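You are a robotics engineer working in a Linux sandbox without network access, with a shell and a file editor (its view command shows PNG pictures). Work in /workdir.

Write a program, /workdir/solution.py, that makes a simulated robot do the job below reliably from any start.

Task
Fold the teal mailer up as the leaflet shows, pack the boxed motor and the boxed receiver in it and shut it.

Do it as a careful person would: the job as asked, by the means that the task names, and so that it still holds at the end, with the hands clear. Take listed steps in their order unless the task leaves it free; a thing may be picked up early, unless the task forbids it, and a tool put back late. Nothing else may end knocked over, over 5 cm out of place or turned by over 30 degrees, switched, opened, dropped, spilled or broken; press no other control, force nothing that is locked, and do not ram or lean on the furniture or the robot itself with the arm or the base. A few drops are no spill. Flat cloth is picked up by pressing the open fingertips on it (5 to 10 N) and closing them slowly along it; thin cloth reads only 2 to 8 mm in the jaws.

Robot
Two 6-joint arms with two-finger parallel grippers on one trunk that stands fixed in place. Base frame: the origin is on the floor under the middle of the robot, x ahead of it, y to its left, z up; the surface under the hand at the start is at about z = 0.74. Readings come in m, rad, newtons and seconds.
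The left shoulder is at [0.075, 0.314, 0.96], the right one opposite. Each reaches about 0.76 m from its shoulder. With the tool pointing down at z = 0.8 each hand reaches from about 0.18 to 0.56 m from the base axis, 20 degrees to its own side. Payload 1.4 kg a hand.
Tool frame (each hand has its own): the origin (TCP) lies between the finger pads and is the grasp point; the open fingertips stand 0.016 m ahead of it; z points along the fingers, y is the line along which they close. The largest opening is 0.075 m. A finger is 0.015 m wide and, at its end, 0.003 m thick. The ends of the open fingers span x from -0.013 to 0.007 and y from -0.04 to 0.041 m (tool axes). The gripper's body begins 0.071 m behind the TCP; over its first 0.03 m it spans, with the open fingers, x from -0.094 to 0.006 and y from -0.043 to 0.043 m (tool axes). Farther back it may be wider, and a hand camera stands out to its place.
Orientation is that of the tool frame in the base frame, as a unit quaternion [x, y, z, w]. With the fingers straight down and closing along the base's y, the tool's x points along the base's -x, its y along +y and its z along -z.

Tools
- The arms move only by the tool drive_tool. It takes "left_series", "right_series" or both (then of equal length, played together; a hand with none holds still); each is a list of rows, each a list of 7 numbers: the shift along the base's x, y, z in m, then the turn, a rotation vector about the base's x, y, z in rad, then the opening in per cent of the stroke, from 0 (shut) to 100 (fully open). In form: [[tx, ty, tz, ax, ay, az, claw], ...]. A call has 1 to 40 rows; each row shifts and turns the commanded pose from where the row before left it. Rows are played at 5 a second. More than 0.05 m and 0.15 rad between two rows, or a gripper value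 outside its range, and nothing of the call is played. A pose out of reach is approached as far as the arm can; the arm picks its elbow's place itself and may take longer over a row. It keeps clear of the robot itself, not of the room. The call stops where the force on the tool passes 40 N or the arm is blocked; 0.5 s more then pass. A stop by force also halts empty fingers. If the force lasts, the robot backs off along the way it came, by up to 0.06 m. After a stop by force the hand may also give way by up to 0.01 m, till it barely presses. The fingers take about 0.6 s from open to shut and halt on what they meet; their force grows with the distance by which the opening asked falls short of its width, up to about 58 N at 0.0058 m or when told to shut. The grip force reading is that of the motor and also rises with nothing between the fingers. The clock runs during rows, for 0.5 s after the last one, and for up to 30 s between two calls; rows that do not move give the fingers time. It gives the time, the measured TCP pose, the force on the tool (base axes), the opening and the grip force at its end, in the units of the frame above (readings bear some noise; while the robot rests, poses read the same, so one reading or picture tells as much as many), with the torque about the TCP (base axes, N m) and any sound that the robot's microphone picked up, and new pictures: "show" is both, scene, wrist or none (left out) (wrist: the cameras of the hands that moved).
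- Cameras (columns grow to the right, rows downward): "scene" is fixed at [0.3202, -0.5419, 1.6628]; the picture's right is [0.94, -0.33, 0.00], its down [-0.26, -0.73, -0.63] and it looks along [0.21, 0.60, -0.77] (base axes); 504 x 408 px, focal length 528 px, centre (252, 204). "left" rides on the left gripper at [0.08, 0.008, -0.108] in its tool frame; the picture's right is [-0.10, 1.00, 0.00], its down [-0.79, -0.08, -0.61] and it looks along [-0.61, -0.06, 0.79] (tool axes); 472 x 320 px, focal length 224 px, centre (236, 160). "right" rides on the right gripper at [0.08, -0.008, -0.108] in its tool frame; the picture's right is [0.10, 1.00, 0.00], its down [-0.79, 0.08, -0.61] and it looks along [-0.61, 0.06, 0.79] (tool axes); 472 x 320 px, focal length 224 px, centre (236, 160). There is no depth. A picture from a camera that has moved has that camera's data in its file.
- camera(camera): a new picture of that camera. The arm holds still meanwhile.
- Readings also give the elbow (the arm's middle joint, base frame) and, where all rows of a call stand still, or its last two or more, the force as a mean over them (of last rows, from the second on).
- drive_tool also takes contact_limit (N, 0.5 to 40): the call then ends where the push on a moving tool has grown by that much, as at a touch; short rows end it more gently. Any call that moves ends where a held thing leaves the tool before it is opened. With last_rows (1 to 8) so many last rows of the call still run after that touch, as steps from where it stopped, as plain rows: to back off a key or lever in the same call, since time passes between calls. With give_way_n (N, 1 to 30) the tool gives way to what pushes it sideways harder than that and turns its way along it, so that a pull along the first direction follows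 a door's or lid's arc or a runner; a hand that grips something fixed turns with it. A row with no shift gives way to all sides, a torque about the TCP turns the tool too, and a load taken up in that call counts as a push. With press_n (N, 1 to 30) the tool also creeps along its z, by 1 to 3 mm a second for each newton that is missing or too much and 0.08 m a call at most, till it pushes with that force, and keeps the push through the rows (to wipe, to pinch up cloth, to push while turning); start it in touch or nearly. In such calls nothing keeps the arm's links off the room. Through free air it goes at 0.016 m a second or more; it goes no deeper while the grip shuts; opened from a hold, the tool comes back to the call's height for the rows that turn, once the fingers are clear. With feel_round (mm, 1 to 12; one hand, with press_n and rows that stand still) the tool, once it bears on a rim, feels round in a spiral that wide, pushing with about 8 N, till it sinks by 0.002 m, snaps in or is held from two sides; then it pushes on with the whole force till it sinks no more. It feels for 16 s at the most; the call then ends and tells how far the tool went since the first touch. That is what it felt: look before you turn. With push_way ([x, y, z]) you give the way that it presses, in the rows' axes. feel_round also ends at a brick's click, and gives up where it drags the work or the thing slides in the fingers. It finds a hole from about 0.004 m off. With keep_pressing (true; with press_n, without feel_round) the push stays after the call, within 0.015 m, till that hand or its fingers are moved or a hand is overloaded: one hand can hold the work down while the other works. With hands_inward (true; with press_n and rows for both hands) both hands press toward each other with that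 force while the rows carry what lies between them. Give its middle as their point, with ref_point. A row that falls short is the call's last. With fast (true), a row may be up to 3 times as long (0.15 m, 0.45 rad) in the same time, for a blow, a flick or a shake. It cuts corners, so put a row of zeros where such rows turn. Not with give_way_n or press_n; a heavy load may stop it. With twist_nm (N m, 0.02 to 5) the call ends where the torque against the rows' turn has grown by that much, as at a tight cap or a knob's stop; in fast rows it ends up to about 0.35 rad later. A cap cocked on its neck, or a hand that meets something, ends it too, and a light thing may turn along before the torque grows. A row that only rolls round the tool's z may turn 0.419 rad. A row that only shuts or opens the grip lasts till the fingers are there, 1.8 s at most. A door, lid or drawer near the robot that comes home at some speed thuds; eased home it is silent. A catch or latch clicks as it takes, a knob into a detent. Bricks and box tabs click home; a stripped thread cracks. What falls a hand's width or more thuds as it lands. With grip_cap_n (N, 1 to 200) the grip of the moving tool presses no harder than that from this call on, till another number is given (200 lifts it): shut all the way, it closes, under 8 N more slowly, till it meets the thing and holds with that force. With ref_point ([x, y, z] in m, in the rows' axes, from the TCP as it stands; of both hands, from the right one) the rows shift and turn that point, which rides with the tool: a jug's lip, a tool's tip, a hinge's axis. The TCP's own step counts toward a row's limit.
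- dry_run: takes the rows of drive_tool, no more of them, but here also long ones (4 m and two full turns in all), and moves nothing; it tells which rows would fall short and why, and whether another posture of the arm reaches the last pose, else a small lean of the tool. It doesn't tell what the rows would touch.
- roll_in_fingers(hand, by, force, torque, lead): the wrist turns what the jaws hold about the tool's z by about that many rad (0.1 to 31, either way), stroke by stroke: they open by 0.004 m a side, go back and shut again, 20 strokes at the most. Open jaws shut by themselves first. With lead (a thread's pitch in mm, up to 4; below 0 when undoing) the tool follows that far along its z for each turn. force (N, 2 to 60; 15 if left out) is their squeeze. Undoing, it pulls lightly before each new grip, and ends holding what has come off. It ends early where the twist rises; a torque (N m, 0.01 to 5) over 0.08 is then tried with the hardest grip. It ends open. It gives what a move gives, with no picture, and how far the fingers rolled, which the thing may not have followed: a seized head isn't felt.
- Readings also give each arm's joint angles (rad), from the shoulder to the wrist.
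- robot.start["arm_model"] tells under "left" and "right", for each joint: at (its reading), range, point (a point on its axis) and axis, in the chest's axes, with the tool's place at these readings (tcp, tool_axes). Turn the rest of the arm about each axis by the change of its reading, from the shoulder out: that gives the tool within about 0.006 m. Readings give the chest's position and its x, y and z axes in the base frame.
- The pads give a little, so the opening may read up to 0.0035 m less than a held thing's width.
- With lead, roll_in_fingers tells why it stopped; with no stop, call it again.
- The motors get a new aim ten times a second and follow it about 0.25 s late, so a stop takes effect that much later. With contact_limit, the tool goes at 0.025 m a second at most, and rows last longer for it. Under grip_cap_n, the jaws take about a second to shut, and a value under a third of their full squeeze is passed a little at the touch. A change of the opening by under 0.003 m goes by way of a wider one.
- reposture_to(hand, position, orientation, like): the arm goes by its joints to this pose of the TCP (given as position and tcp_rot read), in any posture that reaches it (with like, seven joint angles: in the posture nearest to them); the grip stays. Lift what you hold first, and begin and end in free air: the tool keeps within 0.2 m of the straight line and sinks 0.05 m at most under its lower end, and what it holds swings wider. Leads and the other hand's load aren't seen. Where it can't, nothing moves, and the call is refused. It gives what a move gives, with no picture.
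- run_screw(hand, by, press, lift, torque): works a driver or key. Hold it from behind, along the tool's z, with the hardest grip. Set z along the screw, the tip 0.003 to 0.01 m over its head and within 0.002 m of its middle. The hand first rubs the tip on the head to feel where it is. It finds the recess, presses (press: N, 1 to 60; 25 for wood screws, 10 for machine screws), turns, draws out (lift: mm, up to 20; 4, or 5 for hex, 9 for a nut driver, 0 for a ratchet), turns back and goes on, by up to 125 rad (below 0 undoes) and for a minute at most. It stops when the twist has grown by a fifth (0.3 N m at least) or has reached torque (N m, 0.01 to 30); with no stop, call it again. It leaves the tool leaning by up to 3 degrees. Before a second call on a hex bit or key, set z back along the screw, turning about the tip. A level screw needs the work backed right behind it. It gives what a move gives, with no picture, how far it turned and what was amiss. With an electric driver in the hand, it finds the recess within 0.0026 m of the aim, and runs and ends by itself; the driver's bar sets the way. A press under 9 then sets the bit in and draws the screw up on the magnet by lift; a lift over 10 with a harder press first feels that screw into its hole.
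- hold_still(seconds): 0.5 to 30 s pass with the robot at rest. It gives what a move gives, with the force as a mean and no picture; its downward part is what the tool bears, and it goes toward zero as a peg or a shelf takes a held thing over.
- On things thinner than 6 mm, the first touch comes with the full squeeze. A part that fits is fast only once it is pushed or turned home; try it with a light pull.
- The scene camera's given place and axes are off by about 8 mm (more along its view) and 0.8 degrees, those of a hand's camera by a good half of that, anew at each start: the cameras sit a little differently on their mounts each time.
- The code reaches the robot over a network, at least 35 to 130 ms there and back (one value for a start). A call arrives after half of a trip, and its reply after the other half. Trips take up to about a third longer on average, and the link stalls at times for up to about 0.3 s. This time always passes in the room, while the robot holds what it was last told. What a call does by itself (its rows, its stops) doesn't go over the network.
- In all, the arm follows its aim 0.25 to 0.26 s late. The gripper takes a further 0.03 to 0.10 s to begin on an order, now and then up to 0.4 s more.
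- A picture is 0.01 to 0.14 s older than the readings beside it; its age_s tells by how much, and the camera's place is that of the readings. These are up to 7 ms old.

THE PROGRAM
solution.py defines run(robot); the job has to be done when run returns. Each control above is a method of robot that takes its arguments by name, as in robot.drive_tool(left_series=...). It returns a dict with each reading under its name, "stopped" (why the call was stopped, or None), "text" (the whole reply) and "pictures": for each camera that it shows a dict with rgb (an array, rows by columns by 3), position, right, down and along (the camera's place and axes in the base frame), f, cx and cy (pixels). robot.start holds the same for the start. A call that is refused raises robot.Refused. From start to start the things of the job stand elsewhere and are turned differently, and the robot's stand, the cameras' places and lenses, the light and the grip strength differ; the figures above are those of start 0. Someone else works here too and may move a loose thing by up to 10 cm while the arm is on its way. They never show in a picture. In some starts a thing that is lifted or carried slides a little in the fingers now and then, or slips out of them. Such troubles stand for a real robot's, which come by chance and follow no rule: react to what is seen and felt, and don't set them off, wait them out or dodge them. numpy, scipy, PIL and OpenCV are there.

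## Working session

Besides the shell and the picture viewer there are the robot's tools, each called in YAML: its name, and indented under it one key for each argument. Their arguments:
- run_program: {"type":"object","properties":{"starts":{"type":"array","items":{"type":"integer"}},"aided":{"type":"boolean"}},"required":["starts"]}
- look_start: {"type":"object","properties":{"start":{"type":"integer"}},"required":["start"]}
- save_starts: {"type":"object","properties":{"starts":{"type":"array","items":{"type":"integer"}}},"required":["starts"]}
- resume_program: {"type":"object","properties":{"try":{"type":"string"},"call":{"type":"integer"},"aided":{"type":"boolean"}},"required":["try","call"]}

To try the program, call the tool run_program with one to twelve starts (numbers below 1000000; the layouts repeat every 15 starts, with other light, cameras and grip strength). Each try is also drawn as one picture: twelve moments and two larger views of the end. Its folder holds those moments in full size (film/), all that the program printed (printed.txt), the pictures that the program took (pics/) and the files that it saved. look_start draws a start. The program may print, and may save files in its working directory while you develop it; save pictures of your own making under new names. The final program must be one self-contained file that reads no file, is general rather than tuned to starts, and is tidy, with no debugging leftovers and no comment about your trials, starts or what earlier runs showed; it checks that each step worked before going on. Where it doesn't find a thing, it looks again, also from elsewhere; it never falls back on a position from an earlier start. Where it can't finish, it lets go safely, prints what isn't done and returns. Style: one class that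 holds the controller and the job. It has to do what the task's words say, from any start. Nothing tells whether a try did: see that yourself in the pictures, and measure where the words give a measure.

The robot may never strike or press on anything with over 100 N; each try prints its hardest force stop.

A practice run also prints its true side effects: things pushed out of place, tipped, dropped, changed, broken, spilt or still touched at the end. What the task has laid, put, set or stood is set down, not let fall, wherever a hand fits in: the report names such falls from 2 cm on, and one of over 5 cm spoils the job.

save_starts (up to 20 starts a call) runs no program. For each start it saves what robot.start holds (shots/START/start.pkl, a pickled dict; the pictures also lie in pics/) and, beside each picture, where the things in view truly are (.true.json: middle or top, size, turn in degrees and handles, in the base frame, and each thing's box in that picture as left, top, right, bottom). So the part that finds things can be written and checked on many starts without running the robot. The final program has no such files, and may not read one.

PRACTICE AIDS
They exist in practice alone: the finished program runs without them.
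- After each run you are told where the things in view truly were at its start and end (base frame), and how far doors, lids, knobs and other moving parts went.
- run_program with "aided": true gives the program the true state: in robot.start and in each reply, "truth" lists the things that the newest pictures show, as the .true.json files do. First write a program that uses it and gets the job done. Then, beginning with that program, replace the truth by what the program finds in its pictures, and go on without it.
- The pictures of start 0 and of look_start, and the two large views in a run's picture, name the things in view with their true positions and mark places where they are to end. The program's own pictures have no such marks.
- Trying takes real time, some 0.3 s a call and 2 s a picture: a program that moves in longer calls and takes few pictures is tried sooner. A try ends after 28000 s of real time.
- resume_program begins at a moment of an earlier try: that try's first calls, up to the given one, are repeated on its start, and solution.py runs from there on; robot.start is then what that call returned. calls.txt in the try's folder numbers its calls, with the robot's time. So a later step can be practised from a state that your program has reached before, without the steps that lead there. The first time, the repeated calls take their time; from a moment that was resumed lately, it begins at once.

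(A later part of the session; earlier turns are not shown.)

```bash
cd /workdir/src; cat 0_head.py 1_arm.py
```

```text
"""Fold a roll-end mailer, pack two boxed parts in it and shut it.

Lengths are in mm and forces in N. The mailer's frame has its origin under the middle of its
floor, x to the right-hand wall, y to the lid and z up. Moves are written for the right hand
(side +1) and mirrored for the left one (side -1). A tool pose is that of the fingertips.
"""
import re
from functools import partial
from types import SimpleNamespace

import cv2
import numpy as np
from scipy.ndimage import map_coordinates
from scipy.spatial.transform import Rotation

RIGHT, LEFT = 1, -1
HANDS = {RIGHT: 'right', LEFT: 'left'}
TABLE = 740.0
CARD = 3.0
TIP_AHEAD = 16.0
STROKE = 75.0
X, Y, Z = np.eye(3)
TCP = np.eye(4) - TIP_AHEAD * np.outer(np.eye(4)[2], np.eye(4)[3])
ROW_UNITS = np.array([1e3, 1e3, 1e3, 1, 1, 1])  # the robot takes rows to four decimals of m and rad

JOINTS = [0, 1, 3, 4, 5, 6]
STIFFNESS = np.array([80, 80, 80, 10, 10, 10]) * 1e3
FRICTION = np.array([4.5, 12, 9.5, 8, 7.5, 7]) * 1e-3
# Spread of the arm's errors: joint zeros, joint gains, sag, place of the base, camera mount.
ERROR_SPREAD = np.r_[[.05] * 6, [.015] * 6, .003, .003, .015, .015, [4] * 3, [.005] * 3,
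                     [5] * 3, [.01] * 3]
LINK_WEIGHTS = np.triu(np.tile([1.5, 1, .5, 1.2], (4, 1))) * 9.81e-3
USUAL_POSTURE = np.array([.4, .8, 1.3, .8, 1.57, 0])
EASY_JOINTS = np.array([[-1.2, -1.2, .3, -1.35, .4, -1.85], [2, 1.9, 2.6, 1.4, 2.7, 1.85]])
# One finger's cross-sections: distance behind the tip, least x, thickness.
FINGER = np.array([(0, -7, 2.5), (21, -26, 8), (33, -40, 13), (45, -60, 22), (54, -82, 28),
                   (63, -100, 28), (72, -100, 28)])
FINGER_EDGES = np.array([(x, sign * np.interp(behind, FINGER[:, 0], FINGER[:, 2]), -behind)
                         for behind in range(55) for sign in (1, -1)
                         for x in np.linspace(np.interp(behind, FINGER[:, 0], FINGER[:, 1]), 6, 5)])
TIP_CORNER = np.array([5.5, 1.3, 0])

# The flat blank. Each panel: parent, direction away from its crease, place of the crease, outline.
BLANK = {
    'floor': (None, None, 0, [(-83.2, -44.5), (83.2, -44.5), (83.2, 44.5), (-83.2, 44.5)]),
    'front': ('floor', -Y, 44.5, [(80, -44.5), (-80, -44.5), (-80, -100.1), (-10.7, -100.1),
                                  (-7.6, -92.4), (0, -89.3), (7.6, -92.4), (10.7, -100.1),
                                  (80, -100.1)]),
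    'back': ('floor', Y, 44.5, [(-80, 44.5), (80, 44.5), (80, 101.3), (-80, 101.3)]),
    'lid': ('back', Y, 101.3, [(-72, 101.3), (72, 101.3), (72, 187.1), (-72, 187.1)]),
    'tuck': ('lid', Y, 187.1, [(-66.4, 187.1), (66.4, 187.1), (66.4, 220), (61.8, 229.2),
                               (52, 237.5), (-52, 237.5), (-61.8, 229.2), (-66.4, 220)]),
}
for _s in HANDS:
    for _name, _parent, _crease, _outline in [
        ('front ear', 'front', 80, [(80, -98.3), (95, -97.1), (119, -82.6), (119, -52),
                                    (115, -47.5), (80, -47.5)]),
        ('back ear', 'back', 80, [(80, 47.5), (115, 47.5), (119, 52), (119, 82.6), (95, 97.1),
                                  (80, 98.3)]),
        ('wing', 'lid', 72, [(72, 105), (78, 105.5), (88, 109.2), (98, 115.2), (109.2, 127),
                             (118.8, 141), (118.8, 164), (72, 179.3)]),
        ('outer', 'floor', 83.2, [(83.2, -45.6), (140.2, -45.6), (140.2, 45.6), (83.2, 45.6)]),
        ('top', ('outer', _s), 140.2, [(140.2, -41.6), (147.1, -41.3), (147.1, 41.3),
                                       (140.2, 41.6)]),
        ('inner', ('top', _s), 147.1, [(147.1, -41.3), (200, -38.7), (200, 38.7), (147.1, 41.3)]),
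    ]:
        BLANK[_name, _s] = (_parent, _s * X, _crease, [(_s * x, y) for x, y in _outline[::_s]])
PANELS = list(BLANK)
CREASE_INSET = 1.2  # by so much a folded crease is rounded off
BLANK_MIDDLE = np.array([0, 45., 0])
BOXES = {'motor': (46, 46, 20), 'receiver': (54, 36, 16)}
GRIP_HEIGHT = 8.0
BOX_SQUEEZE = 25
# Where the hands pass low over the table: middle along y, and half sizes, in the mailer's frame.
HAND_ZONES = [(-28, (320, 33)), (50, (255, 110)), (50, (200, 135))]
# Places (from the base, in the mailer's axes) and attitudes from which the whole mat is seen.
LOOKOUTS = [((200, 300, 200), (10, 30, 30)), ((330, 370, 220), (0, 0, 70)), ((230, 430, 200), (15, 0, 0))]

# Places over the blank's middle, and attitudes, from which the hand cameras are calibrated.
FIRST_VIEWS = [((120, -90, 130), (20, 40, 25)), ((110, -60, 80), (15, 50, 0)), ((150, -50, 70), (45, 80, 5)),
               ((120, -120, 80), (35, 15, 55)), ((130, -40, 60), (25, 45, 30))]
CLOSE_VIEWS = [((100, -90, 90), (10, 40, 20)), ((170, -50, 45), (45, 90, 0)), ((120, -130, 50), (40, 5, 75)),
               ((90, 0, 60), (55, 85, 5)), ((90, -70, 45), (25, 20, -20)), ((110, -30, 130), (35, 50, 30)),
               ((200, -60, 60), (15, 60, 10))]


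class Failed(Exception):
    """A step did not work."""


def frame(rotation=np.eye(3), place=(0, 0, 0)):
    result = np.eye(4)
    result[:3, :3], result[:3, 3] = rotation, place
    return result


def spin(vector):
    """Rotation matrix of a rotation vector."""
    return cv2.Rodrigues(np.asarray(vector, float))[0]


def turn(axis, degrees):
    return spin(np.asarray(axis) * np.radians(degrees))


def turn_between(start, end):
    """Rotation vector that takes one frame's axes to another's."""
    r = end[:3, :3] @ start[:3, :3].T
    half = np.array([r[2, 1] - r[1, 2], r[0, 2] - r[2, 0], r[1, 0] - r[0, 1]]) / 2
    sine = np.sqrt(half @ half) + 1e-12
    return half * np.arctan2(sine, (r.trace() - 1) / 2) / sine


def cross(a, b):
    return a[..., [1, 2, 0]] * b[..., [2, 0, 1]] - a[..., [2, 0, 1]] * b[..., [1, 2, 0]]


def hinge(axis, point, radians):
    rotation = spin(axis * radians)
    return frame(rotation, point - rotation @ point)


def carry(pose, points):
    return np.asarray(points, float) @ pose[:3, :3].T + pose[:3, 3]


def nudge(pose, twist):
    """A pose shifted by twist[:3] and turned about its own origin by twist[3:]."""
    return frame(spin(twist[3:]) @ pose[:3, :3], pose[:3, 3] + twist[:3])


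def twist_between(start, end):
    return np.concatenate([end[:3, 3] - start[:3, 3], turn_between(start, end)])


def attitude(tilt, heading, yaw, skew=0):
    """Axes of the right tool: its camera yawed from the front to the right, its tip tilted
    towards a heading (0 to the lid, 90 to the left), and a last turn about the closing line."""
    return (turn(turn(Z, heading) @ X, tilt) @ turn(Z, yaw + 90) @ np.diag([-1., 1, -1])
            @ turn(Y, skew))


def wrap(degrees, period=360):
    return (degrees + period / 2) % period - period / 2


class MailerJob:
    """The controller of both arms, the cameras' model of the mailer, and the job's steps."""

    def __init__(self, robot):
        self.robot = robot
        self.reading = robot.start
        self.arms = {side: self.new_arm(side) for side in HANDS}
        self.scene_error = np.zeros(6)
        self.state = np.zeros(2 + len(PANELS))
        self.spread = np.diag(np.r_[400, 400, .01, [1e-6] * (len(PANELS) - 1)])
        self.sightings, self.blank_places, self.fingertips = [], [], {}
        self.clicked = False
        self.boxes, self.target, self.room_map = {}, (400, 0), None
        self.build_blank()

    # ---- The arms' geometry ----

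    def new_arm(self, side):
        model = self.reading['arm_model'][HANDS[side]]
        chest = np.array(self.reading['chest position']) * 1e3
        axes = np.array(model['axis'])[JOINTS]
        tool = frame(Rotation.from_matrix(np.array(model['tool_axes']).T).as_matrix(),
                     np.array(model['tcp']) * 1e3 + chest) @ frame(place=TIP_AHEAD * Z)
        arm = SimpleNamespace(
            side=side, name=HANDS[side], zero=np.array(model['at'])[JOINTS], tool=tool,
            limits=np.array(model['range'])[JOINTS], axes=axes / np.linalg.norm(axes, axis=1)[:, None],
            points=np.array(model['point'])[JOINTS] * 1e3 + chest, errors=np.zeros(len(ERROR_SPREAD)),
            local=np.zeros(6), way=np.zeros(6), force=np.zeros(3))
        arm.screws = np.array([(hinge(axis, point, np.pi / 2) - hinge(axis, point, -np.pi / 2)) / 2
                               for axis, point in zip(arm.axes, arm.points)])
        arm.opening = min(STROKE, self.reading[arm.name + '_gripper_width'] * 1e3)
        self.read_arm(arm)
        arm.aim, arm.wanted = arm.read, arm.joints
        arm.goal = self.true_pose(arm, arm.joints)
        arm.mount = np.linalg.inv(arm.read) @ self.given_camera(self.reading['pictures'][arm.name])
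        return arm

    def read_arm(self, arm):
        reading = self.reading
        arm.read = frame(Rotation.from_quat(reading[arm.name + '_tcp_rot']).as_matrix(),
                         np.array(reading[arm.name + '_position']) * 1e3) @ frame(place=TIP_AHEAD * Z)
        arm.joints = self.solve(arm, arm.read, np.array(reading[arm.name + '_joint angles'])[JOINTS])[0]
        arm.width = reading[arm.name + '_gripper_width'] * 1e3

    @staticmethod
    def chain(arm, joints):
        """The ideal arm's tip pose, with a point on each joint's axis and those axes."""
        angles = (joints - arm.zero)[:, None, None]
        links = np.eye(4) + np.sin(angles) * arm.screws + (1 - np.cos(angles)) * (arm.screws @ arm.screws)
        for index in range(1, 6):
            links[index] = links[index - 1] @ links[index]
        points = (links[:, :3, :3] @ arm.points[..., None])[..., 0] + links[:, :3, 3]
        return links[5] @ arm.tool, points, (links[:, :3, :3] @ arm.axes[..., None])[..., 0]

    def levers(self, arm, joints):
        """How the tip moves with each joint."""
        pose, points, axes = self.chain(arm, joints)
        return cross(axes, pose[:3, 3] - points)

    def solve(self, arm, target, joints):
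        """The ideal arm's joint angles for a tip pose, and how far they fall short of it."""
        scale = np.r_[1, 1, 1, 200, 200, 200]
        for _ in range(50):
            pose, points, axes = self.chain(arm, joints)
            miss = twist_between(pose, target) * scale
            if np.linalg.norm(miss) < .01:
                break
            slope = np.hstack([cross(axes, pose[:3, 3] - points), 200 * axes]).T
            step = np.linalg.solve(slope.T @ slope + 10 * np.eye(6), slope.T @ miss)
            joints = joints + step * min(1, .4 / np.abs(step).max())
        return joints, np.linalg.norm(miss)

    def joint_errors(self, arm, joints, errors):
        """By how much the joints truly stand off their readings."""
        pose, points, axes = self.chain(arm, joints)
        middles = np.vstack([(points[1:4] + points[2:5]) / 2, carry(pose, (-35, 0, -130))])
        levers = np.einsum('jk,jki->ji', LINK_WEIGHTS, middles - points[1:5, None])
        result = errors[:6] + errors[6:12] * (joints - USUAL_POSTURE)
        result[1:5] += errors[12:16] * cross(levers, axes[1:5])[:, 2]
        return result

    @staticmethod
    def base_error(errors):
        middle = frame(place=(400, 0, TABLE))
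        return nudge(middle, errors[16:22]) @ np.linalg.inv(middle)

    def true_pose(self, arm, joints, errors=None):
        errors = arm.errors if errors is None else errors
        pose = self.chain(arm, joints + self.joint_errors(arm, joints, errors))[0]
        return nudge(self.base_error(errors) @ pose, arm.local)

    def joints_for(self, arm, pose, near):
        """The readings at which the tip truly has this pose."""
        ideal = np.linalg.inv(self.base_error(arm.errors)) @ nudge(pose, -arm.local)
        true, miss = self.solve(arm, ideal, near)
        joints = true - self.joint_errors(arm, true, arm.errors)
        joints = true - self.joint_errors(arm, joints, arm.errors)
        if miss > .5 or (joints < arm.limits[:, 0] + .03).any() or (joints > arm.limits[:, 1] - .03).any():
            MailerJob.unreach = ('UNREACH', arm.name, carry(np.linalg.inv(self.mailer()), pose[:3, 3]).round(), joints.round(2), round(miss))  #D
            raise Failed(f'the {arm.name} hand cannot reach its place')
        return joints

    def tip(self, side):
        """Where the fingertips are, in the mailer's frame as the right hand would have it."""
        arm = self.arms[side]
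        place = self.true_pose(arm, arm.joints)[:3, 3]
        return carry(np.linalg.inv(self.mailer()), place) * (side, 1, 1)

    # ---- Motion ----

    def at(self, side, place, axes, opening=0, push=(0, 0, 0), origin=None):
        """A waypoint from its right-handed description in the mailer's (or another) frame."""
        origin = self.mailer() if origin is None else origin
        mirror = np.diag([side, 1., 1])
        pose = origin @ frame(mirror @ axes @ np.diag([1., side, 1]), mirror @ place)
        return SimpleNamespace(pose=pose, opening=opening, push=origin[:3, :3] @ mirror @ push)

    def plan(self, arm, waypoints, pace):
        """Rows through the waypoints that allow for the joints' friction and for the push."""
        steps, last = [], SimpleNamespace(pose=arm.goal, opening=arm.opening, push=arm.force)
        for number, point in enumerate(waypoints):
            twist = twist_between(last.pose, point.pose)
            length = max(np.linalg.norm(twist[:3]) / pace, np.linalg.norm(twist[3:]) / min(.12, pace / 150),
                         np.linalg.norm(point.push - last.push) / 3, 1)
            shares = np.linspace(0, 1, int(np.ceil(length - .01)) + 1)[1:]
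            if point is waypoints[-1] and np.linalg.norm(twist[:3]) / len(shares) > 8:
                shares = np.r_[shares[:-1], 1 - np.array([.4, .12, 0]) / len(shares)]
            steps += [(number, nudge(last.pose, twist * share), point.opening,
                       last.push + (point.push - last.push) * share) for share in shares]
            last = point
        after = SimpleNamespace(**vars(arm))
        rows, after.bound_for = [], []
        for number, pose, opening, push in steps:
            if pose[2, 3] < TABLE - 12:
                raise Failed('a move would go through the table')
            joints = self.joints_for(arm, pose, after.wanted)
            after.way = np.clip(after.way + (joints - after.wanted) / .002, -1, 1)
            lead = FRICTION * after.way + self.levers(arm, joints) @ push / STIFFNESS
            aim = self.chain(arm, joints + lead)[0]
            after.rows = getattr(after, 'rows', [])[:len(rows)] + [(joints, joints + lead, opening)]  #D
            tcp = after.aim @ TCP
            twist = twist_between(tcp, aim @ TCP)
            parts = int(max(np.linalg.norm(twist[:3]) / 49, np.linalg.norm(twist[3:]) / .148)) + 1
            row = np.round(twist / ROW_UNITS / parts, 4)
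            rows += [[*row, opening / STROKE * 100]] * parts
            after.bound_for += [number] * parts
            after.aim = nudge(tcp, row * ROW_UNITS * parts) @ np.linalg.inv(TCP)
            after.wanted, after.goal, after.opening, after.force = joints, pose, opening, push
        return rows, after

    def move(self, paths, pace=35, **options):
        """Take one or both hands through waypoints at `pace` mm a row."""
        plans = {side: self.plan(self.arms[side], path, pace) for side, path in paths.items()}
        count = max(len(rows) for rows, _ in plans.values())
        series = {}
        for side, (rows, after) in plans.items():
            rows += [[0] * 6 + rows[-1][6:]] * (count - len(rows))
            series[after.name + '_series'] = np.array(rows, float).tolist()
            vars(self.arms[side]).update(vars(after))
        for first in range(0, count, 40):
            self.reading = self.robot.drive_tool(
                **{name: rows[first:first + 40] for name, rows in series.items()}, **options)
            self.calls += 1  #D
            for arm in self.arms.values():
                self.read_arm(arm)
            self.trace(paths)  #D
            self.clicked |= 'click' in self.reading['text']
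            stopped = self.reading['stopped'] or ''
            if stopped or 'approached as far' in self.reading['text']:
                holding = {side: [SimpleNamespace(pose=arm.goal, opening=arm.opening, push=arm.force)]
                           for side, arm in self.arms.items() if arm.force.any()}
                for side in HANDS if stopped else paths:
                    self.start_afresh(self.arms[side])
                row = re.search(r'row (\d+)', self.reading['text'])
                if 'left the tool' not in stopped or not row:
                    raise Failed('an arm was stopped on its way')
                # Card that slips between the fingers ends a call too; the rest of the way still holds.
                done = first + int(row[1])
                rest = {side: path[self.arms[side].bound_for[:done][-1]:] for side, path in paths.items()}
                return self.move({**holding, **rest}, pace, **options)

    def steer(self, side, path, pace=6):
        """Take a hand to one waypoint after another, making up for how far it missed the last."""
        arm, extra = self.arms[side], np.zeros(3)
        for point in path:
            self.move({side: [SimpleNamespace(**{**vars(point), 'pose': frame(place=extra) @ point.pose})]}, pace)
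            extra = np.clip(extra + .7 * (point.pose - self.true_pose(arm, arm.joints))[:3, 3], -10, 10)
            if getattr(point, 'peek', None): self.log(point.peek, extra, self.peek(-side))  #D

    def wait(self, seconds):
        self.robot.hold_still(seconds=seconds)
        self.calls += 1  #D

    def start_afresh(self, arm):
        """After a stop the robot aims at where the hand is."""
        arm.aim, arm.wanted, arm.goal = arm.read, arm.joints, self.true_pose(arm, arm.joints)
        arm.way, arm.force = np.zeros(6), np.zeros(3)

    def resume_aim(self, side):
        """Tell the robot outright to aim at where a free hand is."""
        arm = self.arms[side]
        tcp = arm.read @ TCP
        self.reading = self.robot.reposture_to(
            hand=arm.name, position=(tcp[:3, 3] / 1e3).tolist(), orientation=Rotation.from_matrix(tcp[:3, :3]).as_quat().tolist(),
            like=self.reading[arm.name + '_joint angles'])
        self.calls += 1  #D
        self.start_afresh(arm)
        self.read_arm(arm)

    def felt(self, side):
        """The force that the tip exerts, from how far the joints trail their aims (base axes)."""
        arm = self.arms[side]
        trail = self.solve(arm, arm.aim, arm.joints)[0] - arm.joints - FRICTION * arm.way
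        return np.linalg.lstsq(self.levers(arm, arm.joints) / (STIFFNESS * FRICTION)[:, None],
                               trail / FRICTION, rcond=None)[0]

    def here(self, side, shift=(0, 0, 0), opening=None):
        """The hand's present goal as a waypoint, shifted along the base's axes."""
        arm = self.arms[side]
        return SimpleNamespace(pose=frame(place=shift) @ arm.goal, push=np.zeros(3),
                               opening=arm.opening if opening is None else opening)
```

```bash
cd /workdir/src; cat 2_see.py 3_cal.py
```

```text
    # ---- The mailer's model ----

    def build_blank(self):
        """A map of the flat blank's panels, and points along their edges."""
        self.panel_map = np.zeros((720, 840), np.uint8)
        points, normals, owners = [], [], []
        for index, (_, _, _, outline) in enumerate(BLANK.values()):
            outline = np.array(outline, float)
            cv2.fillPoly(self.panel_map, [np.int32(((outline + (210, 110)) * 2 - .5) * 8)], index + 1, shift=3)
            for start, end in zip(outline, np.roll(outline, -1, 0)):
                length = np.linalg.norm(end - start)
                count = int(length / 4)
                points += [start + (end - start) * (k + .5) / count for k in range(count)]
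                normals += [np.array([end[1] - start[1], start[0] - end[0], 0]) / length] * count
                owners += [index] * count
        self.edge_points, self.edge_normals, self.edge_owners = map(np.array, (points, normals, owners))
        self.edge_is_cut = self.panel_at(self.edge_points + self.edge_normals[:, :2]) == 0
        self.edge_points -= CREASE_INSET * self.edge_normals[:, :2] * ~self.edge_is_cut[:, None]
        self.rides_on = np.eye(len(PANELS), dtype=bool)
        for index, (parent, *_) in enumerate(BLANK.values()):
            if parent:
                self.rides_on[index] |= self.rides_on[PANELS.index(parent)]

    def panel_at(self, points):
        cells = np.clip((points + (210, 110)) * 2, 0, (839, 719)).astype(int)
        return self.panel_map[cells[..., 1], cells[..., 0]]

    def mailer(self, state=None):
        """The state holds the mailer's x, y and yaw, then the angle of each crease."""
        x, y, yaw = (self.state if state is None else state)[:3]
        return frame(spin(Z * yaw), (x, y, TABLE))

    def angle(self, panel):
        return np.degrees(self.state[2 + PANELS.index(panel)])

    def expect(self, panel, degrees, doubt):
        """Note where a crease should now stand, give or take `doubt` degrees."""
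        index = 2 + PANELS.index(panel)
        self.state[index] = np.radians(degrees)
        self.spread[index], self.spread[:, index] = 0, 0
        self.spread[index, index] = np.radians(doubt) ** 2

    def panel_frames(self, state):
        """For each panel: where its flat coordinates lie, its crease's axis and a point on that."""
        frames, axes, pivots = [self.mailer(state)], [Z], [self.mailer(state)[:3, 3]]
        for (parent, away, crease, _), angle in zip(list(BLANK.values())[1:], state[3:]):
            held_by, axis, pivot = frames[PANELS.index(parent)], cross(away, Z), away * crease + Z * CARD / 2
            frames.append(held_by @ hinge(axis, pivot, angle))
            axes.append(held_by[:3, :3] @ axis)
            pivots.append(carry(held_by, pivot))
        return np.array(frames), np.array(axes), np.array(pivots)

    def depths(self, frames, eye, targets):
        """Where the rays from the eye meet each panel, as a share of the way to their targets."""
        result = np.full((len(frames), len(targets)), np.inf)
        for index, pose in enumerate(frames):
            start, rays = (eye - pose[:3, 3]) @ pose[:3, :3], (targets - eye) @ pose[:3, :3]
            for face in (0, CARD):
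                share = (face - start[2]) / np.where(np.abs(rays[:, 2]) < 1e-6, 1e-6, rays[:, 2])
                hit = (share > 0) & (self.panel_at(start[:2] + rays[:, :2] * share[:, None]) == index + 1)
                result[index, hit] = np.minimum(result[index, hit], share[hit])
        return result

    # ---- Pictures ----

    @staticmethod
    def given_camera(picture):
        axes = np.array([picture[key] for key in ('right', 'down', 'along')]).T
        return frame(Rotation.from_matrix(axes).as_matrix(), np.array(picture['position']) * 1e3)

    def wrist_camera(self, arm, tip, errors):
        return tip @ nudge(arm.mount, errors[22:])

    def take(self, side):
        """A view from a hand's camera, or with side 0 from the scene camera."""
        name = HANDS.get(side, 'scene')
        reply = self.robot.camera(camera=name)
        picture = reply['pictures'][name]
        self.calls += 1  #D
        self.keep_truth(reply)  #D
        view = SimpleNamespace(side=side, rgb=picture['rgb'].astype(np.float32), focal=picture['f'],
                               centre=np.array([picture['cx'], picture['cy']]) - .5)
        if side:
            arm = self.arms[side]
            arm.local = np.zeros(6)
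            tip = self.true_pose(arm, arm.joints)
            view.joints, view.pivot = arm.joints, tip[:3, 3]
            view.camera, view.doubt = self.wrist_camera(arm, tip, arm.errors), np.r_[[1.2] * 3, [.004] * 3]
        else:
            given = self.given_camera(picture)
            view.pivot = given[:3, 3]
            view.camera, view.doubt = nudge(given, self.scene_error), np.r_[[1] * 3, [.001] * 3]
        view.twist = np.zeros(6)
        view.hidden = self.robot_mask(view)
        self.tint_view(view)
        return view

    @staticmethod
    def tint_view(view):
        red, green, blue = np.moveaxis(view.rgb, 2, 0)
        view.tint = green - red
        view.teal = (np.clip((view.tint / (green + red + 10) - .06) / .14, 0, 1)
                     * np.clip((.14 - np.abs((blue - green) / (blue + green + 10) + .01)) / .04, 0, 1))
        view.evidence = (2 * view.teal - 1) * (1 - view.hidden)

    @staticmethod
    def camera_of(view):
        pivot = frame(place=view.pivot)
        return nudge(pivot, view.twist) @ np.linalg.inv(pivot) @ view.camera

    def project(self, view, points):
        local = carry(np.linalg.inv(self.camera_of(view)), points)
        return view.centre + view.focal * local[..., :2] / np.maximum(local[..., 2:], 5)

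    def on_level(self, view, pixels, height):
        """The points at a height over the table that these pixels show."""
        camera = self.camera_of(view)
        rays = np.c_[(pixels - view.centre) / view.focal, np.ones(len(pixels))] @ camera[:3, :3].T
        return camera[:3, 3] + rays * ((TABLE + height - camera[2, 3]) / np.minimum(rays[:, 2], -1e-3))[:, None]

    @staticmethod
    def hand_shape(width):
        """Convex pieces of a hand, by their corners in the tip's frame."""
        def block(*spans):
            return np.stack(np.meshgrid(*spans), -1).reshape(-1, 3)
        pieces = [block((-102, 7), (-47, 47), (-102, -76)), block((-74, -14), (-30, 30), (-215, -100)),
                  block((-100, 7), (-28 - width / 2, 28 + width / 2), (-80, -72))]
        for sign in (1, -1):
            cuts = [block((least, 6), sign * (width / 2 + np.array([0, thick])), [-behind])
                    for behind, least, thick in FINGER]
            pieces += [np.vstack(pair) for pair in zip(cuts, cuts[1:])]
        return pieces + [block((-15, 75), (-13, 13), (-144, -134)), block((72, 106), (-20, 20), (-152, -120))]

    def robot_mask(self, view):
        """The part of a picture that the robot may cover."""
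        mask = np.zeros(view.rgb.shape[:2], np.uint8)
        cube = np.stack(np.meshgrid(*[(-1, 1)] * 3), -1).reshape(-1, 3)
        to_camera = np.linalg.inv(view.camera)
        for side, arm in self.arms.items():
            tip = self.true_pose(arm, arm.joints)
            pieces = [carry(tip, piece) for piece in self.hand_shape(arm.width)]
            if side == view.side:
                pieces = pieces[:-2]
            else:
                points = self.chain(arm, arm.joints)[1]
                pieces += [np.vstack([a + 36 * cube, b + 36 * cube]) for a, b in zip(points, points[1:])]
            for piece in pieces:
                piece = piece[carry(to_camera, piece)[:, 2] > 10]
                if len(piece) > 2:
                    pixels = np.clip(self.project(view, piece), -3000, 3000).astype(np.int32)
                    cv2.fillConvexPoly(mask, cv2.convexHull(pixels), 1)
        return cv2.dilate(mask, np.ones((7, 7), np.uint8))

    @staticmethod
    def sample(image, pixels, outside=0):
        return map_coordinates(image, [pixels[..., 1], pixels[..., 0]], order=1, cval=outside)

    def visible_edges(self, view, state, carrier=0):
        """The edge points that should show in a view as a step from teal to another colour."""
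        frames, axes, pivots = self.panel_frames(state)
        eye = self.camera_of(view)[:3, 3]
        poses = frames[self.edge_owners]
        upper = np.einsum('ni,ni->n', eye - poses[:, :3, 3], poses[:, :3, 2]) > CARD / 2
        points = np.einsum('nij,nj->ni', poses[:, :3, :3], np.c_[self.edge_points, CARD * upper]) + poses[:, :3, 3]
        normals = np.einsum('nij,nj->ni', poses[:, :3, :3], self.edge_normals)
        pixels = self.project(view, points)
        keep = np.flatnonzero((self.sample(view.hidden, pixels, 1) == 0) & self.rides_on[self.edge_owners, carrier])
        points, normals, pixels, faces = points[keep], normals[keep], pixels[keep], poses[keep, :3, 2]
        along = self.project(view, points + cross(faces, normals)) - pixels
        across = along[:, ::-1] * (1, -1) / np.maximum(np.linalg.norm(along, axis=1), 1e-6)[:, None]
        zoom = np.einsum('ni,ni->n', self.project(view, points + normals) - pixels, across)
        across *= np.sign(zoom)[:, None]
        back = points + faces * np.where(upper[keep], -CARD, CARD)[:, None]
        rim = np.einsum('ni,ni->n', self.project(view, back) - pixels, across)
        distance = np.linalg.norm(points - eye, axis=1)
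        camera = self.camera_of(view)
        outward = across @ camera[:3, :2].T * (distance / view.focal)[:, None]
        inside, outside = np.split(self.depths(frames, eye, np.vstack(
            [points - 1.5 * outward, points + (2 + np.maximum(rim, 0))[:, None] * outward])), 2, axis=1)
        owners = self.edge_owners[keep]
        own = inside[owners, np.arange(len(keep))]
        cut = self.edge_is_cut[keep]
        usable = (np.isfinite(own) & (inside.min(0) > own - 1 / distance) & (np.abs(zoom) > .1)
                  & np.where(cut, (rim > 1.2) & (outside.min(0) > 1) | np.isinf(outside.min(0)),
                             (rim < 0) & np.isinf(outside.min(0))))
        return SimpleNamespace(points=points[usable], pixels=pixels[usable], across=across[usable],
                               owners=owners[usable], axes=axes, pivots=pivots)

    def find_steps(self, view, edges, reach):
        """For each edge point, how far off the nearest clear step lies and how clear it is."""
        span = int(min(30, 2.5 * reach.max() + 2))
        offsets = np.arange(-span - 2, span + 2.1, .5)
        line = edges.pixels[:, None] + edges.across[:, None] * offsets[:, None]
        teal, tint = self.sample(view.teal, line, np.nan), self.sample(view.tint, line)
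        teal[self.sample(view.hidden, line) > 0] = np.nan
        step = np.nan_to_num(np.minimum(teal[:, :-8], teal[:, 1:-7] + .3) - np.minimum(teal[:, 6:-2], teal[:, 8:]))
        step *= np.clip((tint[:, 3:-5] - tint[:, 5:-3]) / (.25 * np.abs(tint[:, :-8]) + 3), 0, 2) / 4 + .5
        rows = np.arange(len(step))
        best = np.argmax(step * np.exp(-.5 * (offsets[4:-4] / (1.5 * reach[:, None] + 1.5)) ** 2), axis=1)
        window = np.minimum.accumulate(tint[rows[:, None], best[:, None] + np.arange(9)][:, 1:], axis=1)
        share = (window - window[:, -1:]) / (window[:, :1] - window[:, -1:] + 1e-3)
        return offsets[best] + .25 + share.sum(1) / 2, np.clip((step[rows, best] - .2) / .4, 0, 1)

    def edge_slopes(self, view, edges):
        """How each edge point moves across its edge with the state and with the camera."""
        camera = self.camera_of(view)
        local = carry(np.linalg.inv(camera), edges.points)
        pull = np.c_[edges.across, -np.einsum('ni,ni->n', edges.across, local[:, :2]) / local[:, 2]]
        pull = pull * (view.focal / local[:, 2:]) @ camera[:3, :3].T
        swing = cross(edges.axes, edges.points[:, None] - edges.pivots)
        by_state = np.c_[pull[:, :2], np.einsum('nki,ni->nk', swing, pull) * self.rides_on[edges.owners]]
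        return by_state, -np.c_[pull, cross(edges.points - view.pivot, pull)]

    def fit(self, views, state, spread, widths=(12, 8, 5, 3, 2, 1.2, .8, .8)):
        """Fit the model's edges to the views. Gives the state, its spread and the share of edges found."""
        size = len(state)
        prior = np.diag(np.r_[np.zeros(size), np.concatenate([view.doubt ** 2 for view in views])])
        prior[:size, :size] = spread
        mean = np.r_[state, np.zeros(6 * len(views))]
        guess = np.r_[state, np.concatenate([view.twist for view in views])]
        for width in widths:
            matrix = np.linalg.inv(prior)
            vector = matrix @ (mean - guess)
            found, sought = np.zeros((2, len(PANELS)))
            for number, view in enumerate(views):
                edges = view.edges = self.visible_edges(view, guess[:size])
                if not len(edges.points):
                    continue
                slopes = np.zeros((len(edges.points), len(guess)))
                slopes[:, :size], slopes[:, size + 6 * number:][:, :6] = self.edge_slopes(view, edges)
                reach = np.clip(np.sqrt(np.einsum('ni,ij,nj->n', slopes, prior, slopes)), .8, width)
                misses, clear = self.find_steps(view, edges, reach)
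                weights = clear / (1 + (misses / reach) ** 2) ** 2 / (reach + .4) ** 2
                matrix += slopes.T @ (slopes * weights[:, None])
                vector += slopes.T @ (weights * misses)
                view.hits = (clear > .3) & (np.abs(misses) < 1.5)
                found += np.bincount(edges.owners, view.hits, len(PANELS))
                sought += np.bincount(edges.owners, minlength=len(PANELS))
            guess = guess + np.linalg.solve(matrix, vector)
            for view, twist in zip(views, guess[size:].reshape(-1, 6)):
                view.twist = twist
        return SimpleNamespace(state=guess[:size], spread=np.linalg.inv(matrix)[:size, :size], found=found,
                               sought=sought, share=found.sum() / max(sought.sum(), 30),
                               certainty=matrix[size:, size:], twists=[view.twist for view in views])

    def silhouette(self, view, state):
        mask = np.zeros(view.teal.shape, np.uint8)
        to_camera = np.linalg.inv(self.camera_of(view))
        for pose, (*_, outline) in zip(self.panel_frames(state)[0], BLANK.values()):
            points = carry(pose, np.c_[outline, np.full(len(outline), CARD / 2)])
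            points = points[carry(to_camera, points)[:, 2] > 10]
            if len(points) > 2:
                cv2.fillPoly(mask, [np.int32(np.clip(self.project(view, points), -3000, 3000) * 8)], 1, shift=3)
        return mask

    def from_above(self, view, image, middle, half, cell, height=CARD):
        """An image redrawn as a map of the table about `middle`, rows along x and columns along y."""
        ticks = np.arange(-half, half + 1, cell)
        grid = np.stack(np.meshgrid(middle[0] + ticks, middle[1] + ticks, [TABLE + height], indexing='ij'), -1)
        pixels = self.project(view, grid[:, :, 0]).astype(np.float32)
        return cv2.remap(image.astype(np.float32), pixels[..., 0], pixels[..., 1], cv2.INTER_LINEAR)

    def search(self, views, state, half, yaws):
        """The state with the place and yaw at which the flat blank best covers the teal in the views."""
        cell, size = 4, 252
        evidence = sum(self.from_above(view, view.evidence, state, half + size, cell) for view in views)
        ticks = np.arange(-size, size + 1, cell)
        grid = np.stack(np.meshgrid(ticks, ticks, indexing='ij'), -1)
        best = (-np.inf, state)
        for yaw in state[2] + np.radians(yaws):
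            shape = np.float32(self.panel_at(grid @ spin(Z * yaw)[:2, :2]) > 0)
            score = cv2.matchTemplate(evidence, shape, cv2.TM_CCORR)
            place = state[:2] + np.array(np.unravel_index(np.argmax(score), score.shape)) * cell - half
            best = max(best, (score.max(), np.r_[place, yaw, state[3:]]), key=lambda pair: pair[0])
        return best[1]

    def cover(self, views, state):
        """How well the mailer in this state covers the teal in the views, and nothing else."""
        return sum(cv2.sumElems(view.evidence * self.silhouette(view, state))[0] for view in views) / 80

    def support(self, views, state, carrier=0):
        """The same, together with how many edges of a panel and of those it carries show where they should."""
        total = self.cover(views, state)
        for view in views:
            edges = self.visible_edges(view, state, carrier)
            if len(edges.points):
                misses, clear = self.find_steps(view, edges, np.full(len(edges.points), 2))
                total += np.sum(clear * np.exp(-(misses / 3) ** 2) - .3)
        return total

    def slide_onto_teal(self, views, state):
        """The state shifted and turned for as long as that covers more teal."""
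        steps = [np.r_[step, np.zeros(len(state) - 3)] / np.r_[1, 1, 130, np.ones(len(state) - 3)]
                 for step in np.ndindex(3, 3, 3) for step in [np.subtract(step, 1)] if np.abs(step).sum() < 3]
        for size in (45, 45, 22, 22, 11, 11, 5, 5):
            state = max((state + size * step for step in steps), key=partial(self.cover, views))
        return state

    def locate(self, views, state, spread):
        """Fit the model; try other angles for creases in doubt, and other places if it fits badly."""
        def better(start, loosened=(), doubts=()):
            loose = (best.prior[1] if best else spread).copy()
            for index, doubt in zip(loosened, doubts):
                loose[index], loose[:, index], loose[index, index] = 0, 0, doubt ** 2
            fit = self.fit(views, start, loose)
            fit.score, fit.prior = self.support(views, fit.state), (start, loose)
            fit = best if best and best.score > fit.score - 2 else fit
            for view, twist in zip(views, fit.twists):
                view.twist = twist
            return fit

        best = None
        best = better(state)
        for thorough in (False, True):
            if best.share < .62:
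                place = self.slide_onto_teal(views, best.state)[:3]
                best = better(np.r_[place, best.prior[0][3:]], (0, 1, 2), (10, 10, .08))
            for carrier in range(1, len(PANELS)):
                index, missing = 2 + carrier, (best.sought - best.found)[self.rides_on[:, carrier]].sum()
                if spread[index, index] > .08 ** 2 or thorough and missing > .2 * best.sought.sum():
                    trials = np.tile(best.state, (49, 1))
                    trials[:, index] = np.clip(state[index] + np.radians(np.arange(-72, 73, 3)), -1, 3)
                    angle = max(trials, key=lambda trial: self.support(views, trial, carrier)
                                - 5 * abs(trial[index] - state[index]))[index]
                    if abs(angle - best.state[index]) > .04:
                        start = np.r_[best.state[:3], best.prior[0][3:]]
                        start[index] = angle
                        best = better(start, [index], [.1])
            if best.share > .55:
                break
        return best

    def look(self, *sides, shift=4):
        """Update the mailer's model from these cameras; it may have slid by `shift` mm."""
        since = self.calls  #D
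        views = [self.take(side) for side in sides]
        spread = self.spread + np.diag(np.r_[shift, shift, shift / 150, [.01] * (len(PANELS) - 1)] ** 2)
        true = self.true_angles(since)  #D
        self.save_look(views, spread, true)  #D
        fit = self.locate(views, self.state, spread)
        self.report(views, fit, true)  #D
        if fit.share > .55:
            self.state, self.spread = fit.state, fit.spread
            for view in views:
                if view.side:
                    self.arms[view.side].local = view.twist
        for arm in self.arms.values():
            arm.goal = self.true_pose(arm, arm.wanted)

    # ---- Learning the arms' and cameras' errors from the flat blank ----

    def sight(self, view, rough):
        """Place a hand's camera against the flat blank, for the calibration."""
        view.doubt = np.r_[[15] * 3, [.05] * 3] if rough else np.r_[[5] * 3, [.02] * 3]
        still = np.eye(len(self.state)) * 1e-10
        state = self.search([view], self.state, 60, range(-9, 10, 3)) if rough else self.state
        fit = self.fit([view], state, still, widths=(16, 12, 8, 8, 5, 5, 3, 2, 1.2, .8, .8))
        self.log('sight', view.side, fit.share, fit.sought.sum(), view.twist[:3], view.twist[3:] * 1e3)  #D
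        if fit.share > .75 and fit.found.sum() > 70:
            noise = np.linalg.inv(fit.certainty) + np.diag(np.r_[[.7] * 3, [.0025] * 3] ** 2)
            self.sightings[-1].append((view.side, view.joints, np.linalg.cholesky(np.linalg.inv(noise)).T,
                                       np.linalg.inv(self.mailer(state)) @ self.camera_of(view)))

    def tip_corners(self, width):
        return np.array([(TIP_CORNER + Y * width / 2) * (1, sign, 1) for sign in (1, -1)])

    def find_fingertips(self, side, views):
        """The pixels of both open fingertips, in what the views of a hand have in common."""
        arm, view = self.arms[side], views[0]
        colours = np.array([each.rgb[..., ::2] - each.rgb[..., 1:2] for each in views])
        colourful = np.median(np.linalg.norm(colours, axis=3), axis=0)
        local = carry(np.linalg.inv(arm.mount), self.tip_corners(arm.width))
        found = []
        for guess in view.centre + view.focal * local[:, :2] / local[:, 2:]:
            corner = np.int32(guess) - (30, 30)
            patch = cv2.resize(colourful[corner[1]:, corner[0]:][:70, :60], None, fx=4, fy=4)
            grey = np.uint8(patch < (np.percentile(patch, 3) + np.percentile(patch, 60)) / 2)
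            _, labels, stats, _ = cv2.connectedComponentsWithStats(cv2.morphologyEx(grey, cv2.MORPH_OPEN, np.ones((3, 3))))
            if len(stats) < 2:
                return None
            rows, columns = np.nonzero(labels == 1 + np.argmax(stats[1:, cv2.CC_STAT_AREA]))
            found.append(corner + np.array([columns[rows < rows.min() + 8].mean() + .5, rows.min()]) / 4 - .5)
        found = np.array(found)
        self.log('tips', side, found.ravel())  #D
        return (found - view.centre) / view.focal, arm.width

    def solve_errors(self):
        """The arms' errors, and the blank's places, that explain all sightings best."""
        def sighting(side, joints, weight, camera, values):
            arm, errors = self.arms[side], values[:count]
            seen = self.mailer(values[count:]) @ camera @ np.linalg.inv(self.wrist_camera(arm, np.eye(4), errors))
            return weight @ twist_between(self.true_pose(arm, joints, errors), seen)

        def fingertips(side, rays, width, errors):
            camera = self.wrist_camera(self.arms[side], np.eye(4), errors)
            local = carry(np.linalg.inv(camera), self.tip_corners(width))
            return (local[:, :2] / local[:, 2:] - rays).ravel() / .0015

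        count = len(ERROR_SPREAD)
        own = {RIGHT: np.arange(count), LEFT: count + np.arange(count)}
        terms = [(partial(fingertips, side, *seen), own[side]) for side, seen in self.fingertips.items() if seen]
        for place, sightings in enumerate(self.sightings):
            terms += [(partial(sighting, *seen), np.r_[own[seen[0]], 2 * count + 3 * place + np.arange(3)])
                      for seen in sightings]
        values = np.concatenate([self.arms[RIGHT].errors, self.arms[LEFT].errors] + self.blank_places)
        mean = np.r_[np.zeros(2 * count), values[2 * count:]]
        spread = np.r_[ERROR_SPREAD, ERROR_SPREAD, [30, 30, .1] * len(self.sightings)]
        for tolerance in (1e3, 30, 6, 6):
            matrix, vector = np.eye(len(values)), (mean - values) / spread
            allm = []  #D
            for term, used in terms:
                misfit = term(values[used])
                slopes = np.array([term(values[used] + step) - misfit for step in np.diag(spread[used] * 1e-3)]) * 1e3
                weight = 1 / (1 + misfit @ misfit / tolerance ** 2)
                matrix[np.ix_(used, used)] += weight * slopes @ slopes.T
                vector[used] -= weight * slopes @ misfit
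                allm.append(np.linalg.norm(misfit))  #D
            values = values + spread * np.linalg.solve(matrix, vector)
        for side, arm in self.arms.items():
            arm.errors = values[own[side]]
            arm.goal = self.true_pose(arm, arm.wanted)
        self.blank_places = list(values[2 * count:].reshape(-1, 3))
        self.state[:3] = self.blank_places[-1]
        self.log('solved', np.percentile(allm, [50, 90, 100]), np.sqrt(np.mean((values / spread)[:2 * count] ** 2)), self.state[:2], np.degrees(self.state[2]))  #D

    def square_frame(self, place):
        """A frame on the table that lies as the mailer's does when its lid is farthest from the robot."""
        return self.mailer(np.r_[place[:2], -np.pi / 2])

    def reachable(self, side, point):
        try:
            return self.joints_for(self.arms[side], point.pose, USUAL_POSTURE)[2] < 2.65
        except Failed:
            return False

    def calibrate(self, viewpoints):
        """Look at the flat blank from several places and learn where hands and cameras truly are."""
        origin = self.square_frame(carry(self.mailer(), BLANK_MIDDLE))
        self.sightings.append([])
        self.blank_places.append(self.state[:3].copy())
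        views = {side: [] for side in HANDS}
        for number, (place, angles) in enumerate(viewpoints):
            points = {side: self.at(side, place, attitude(*angles), STROKE, origin=origin) for side in HANDS}
            points = {side: [point] for side, point in points.items() if self.reachable(side, point)}
            if points:
                self.move(points)
            for side in points:
                views[side].append(self.take(side))
                self.sight(views[side][-1], rough=len(views[side]) < 3)
            if number < 2:
                self.solve_errors()
        for side in HANDS:
            if len(views[side]) > 2 and not self.fingertips.get(side):
                self.fingertips[side] = self.find_fingertips(side, views[side])
        self.solve_errors()
        if min(sum(seen[0] == side for seen in self.sightings[-1]) for side in HANDS) < 2:
            raise Failed('the hand cameras did not find the blank')
        view = self.take(0)
        view.doubt = np.r_[[12] * 3, [.015] * 3]
        if self.fit([view], self.state, np.eye(len(self.state)) * 1e-10).share > .6:
            self.scene_error = self.scene_error + view.twist
        self.log('scene', self.scene_error[:3], self.scene_error[3:] * 1e3)  #D
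```

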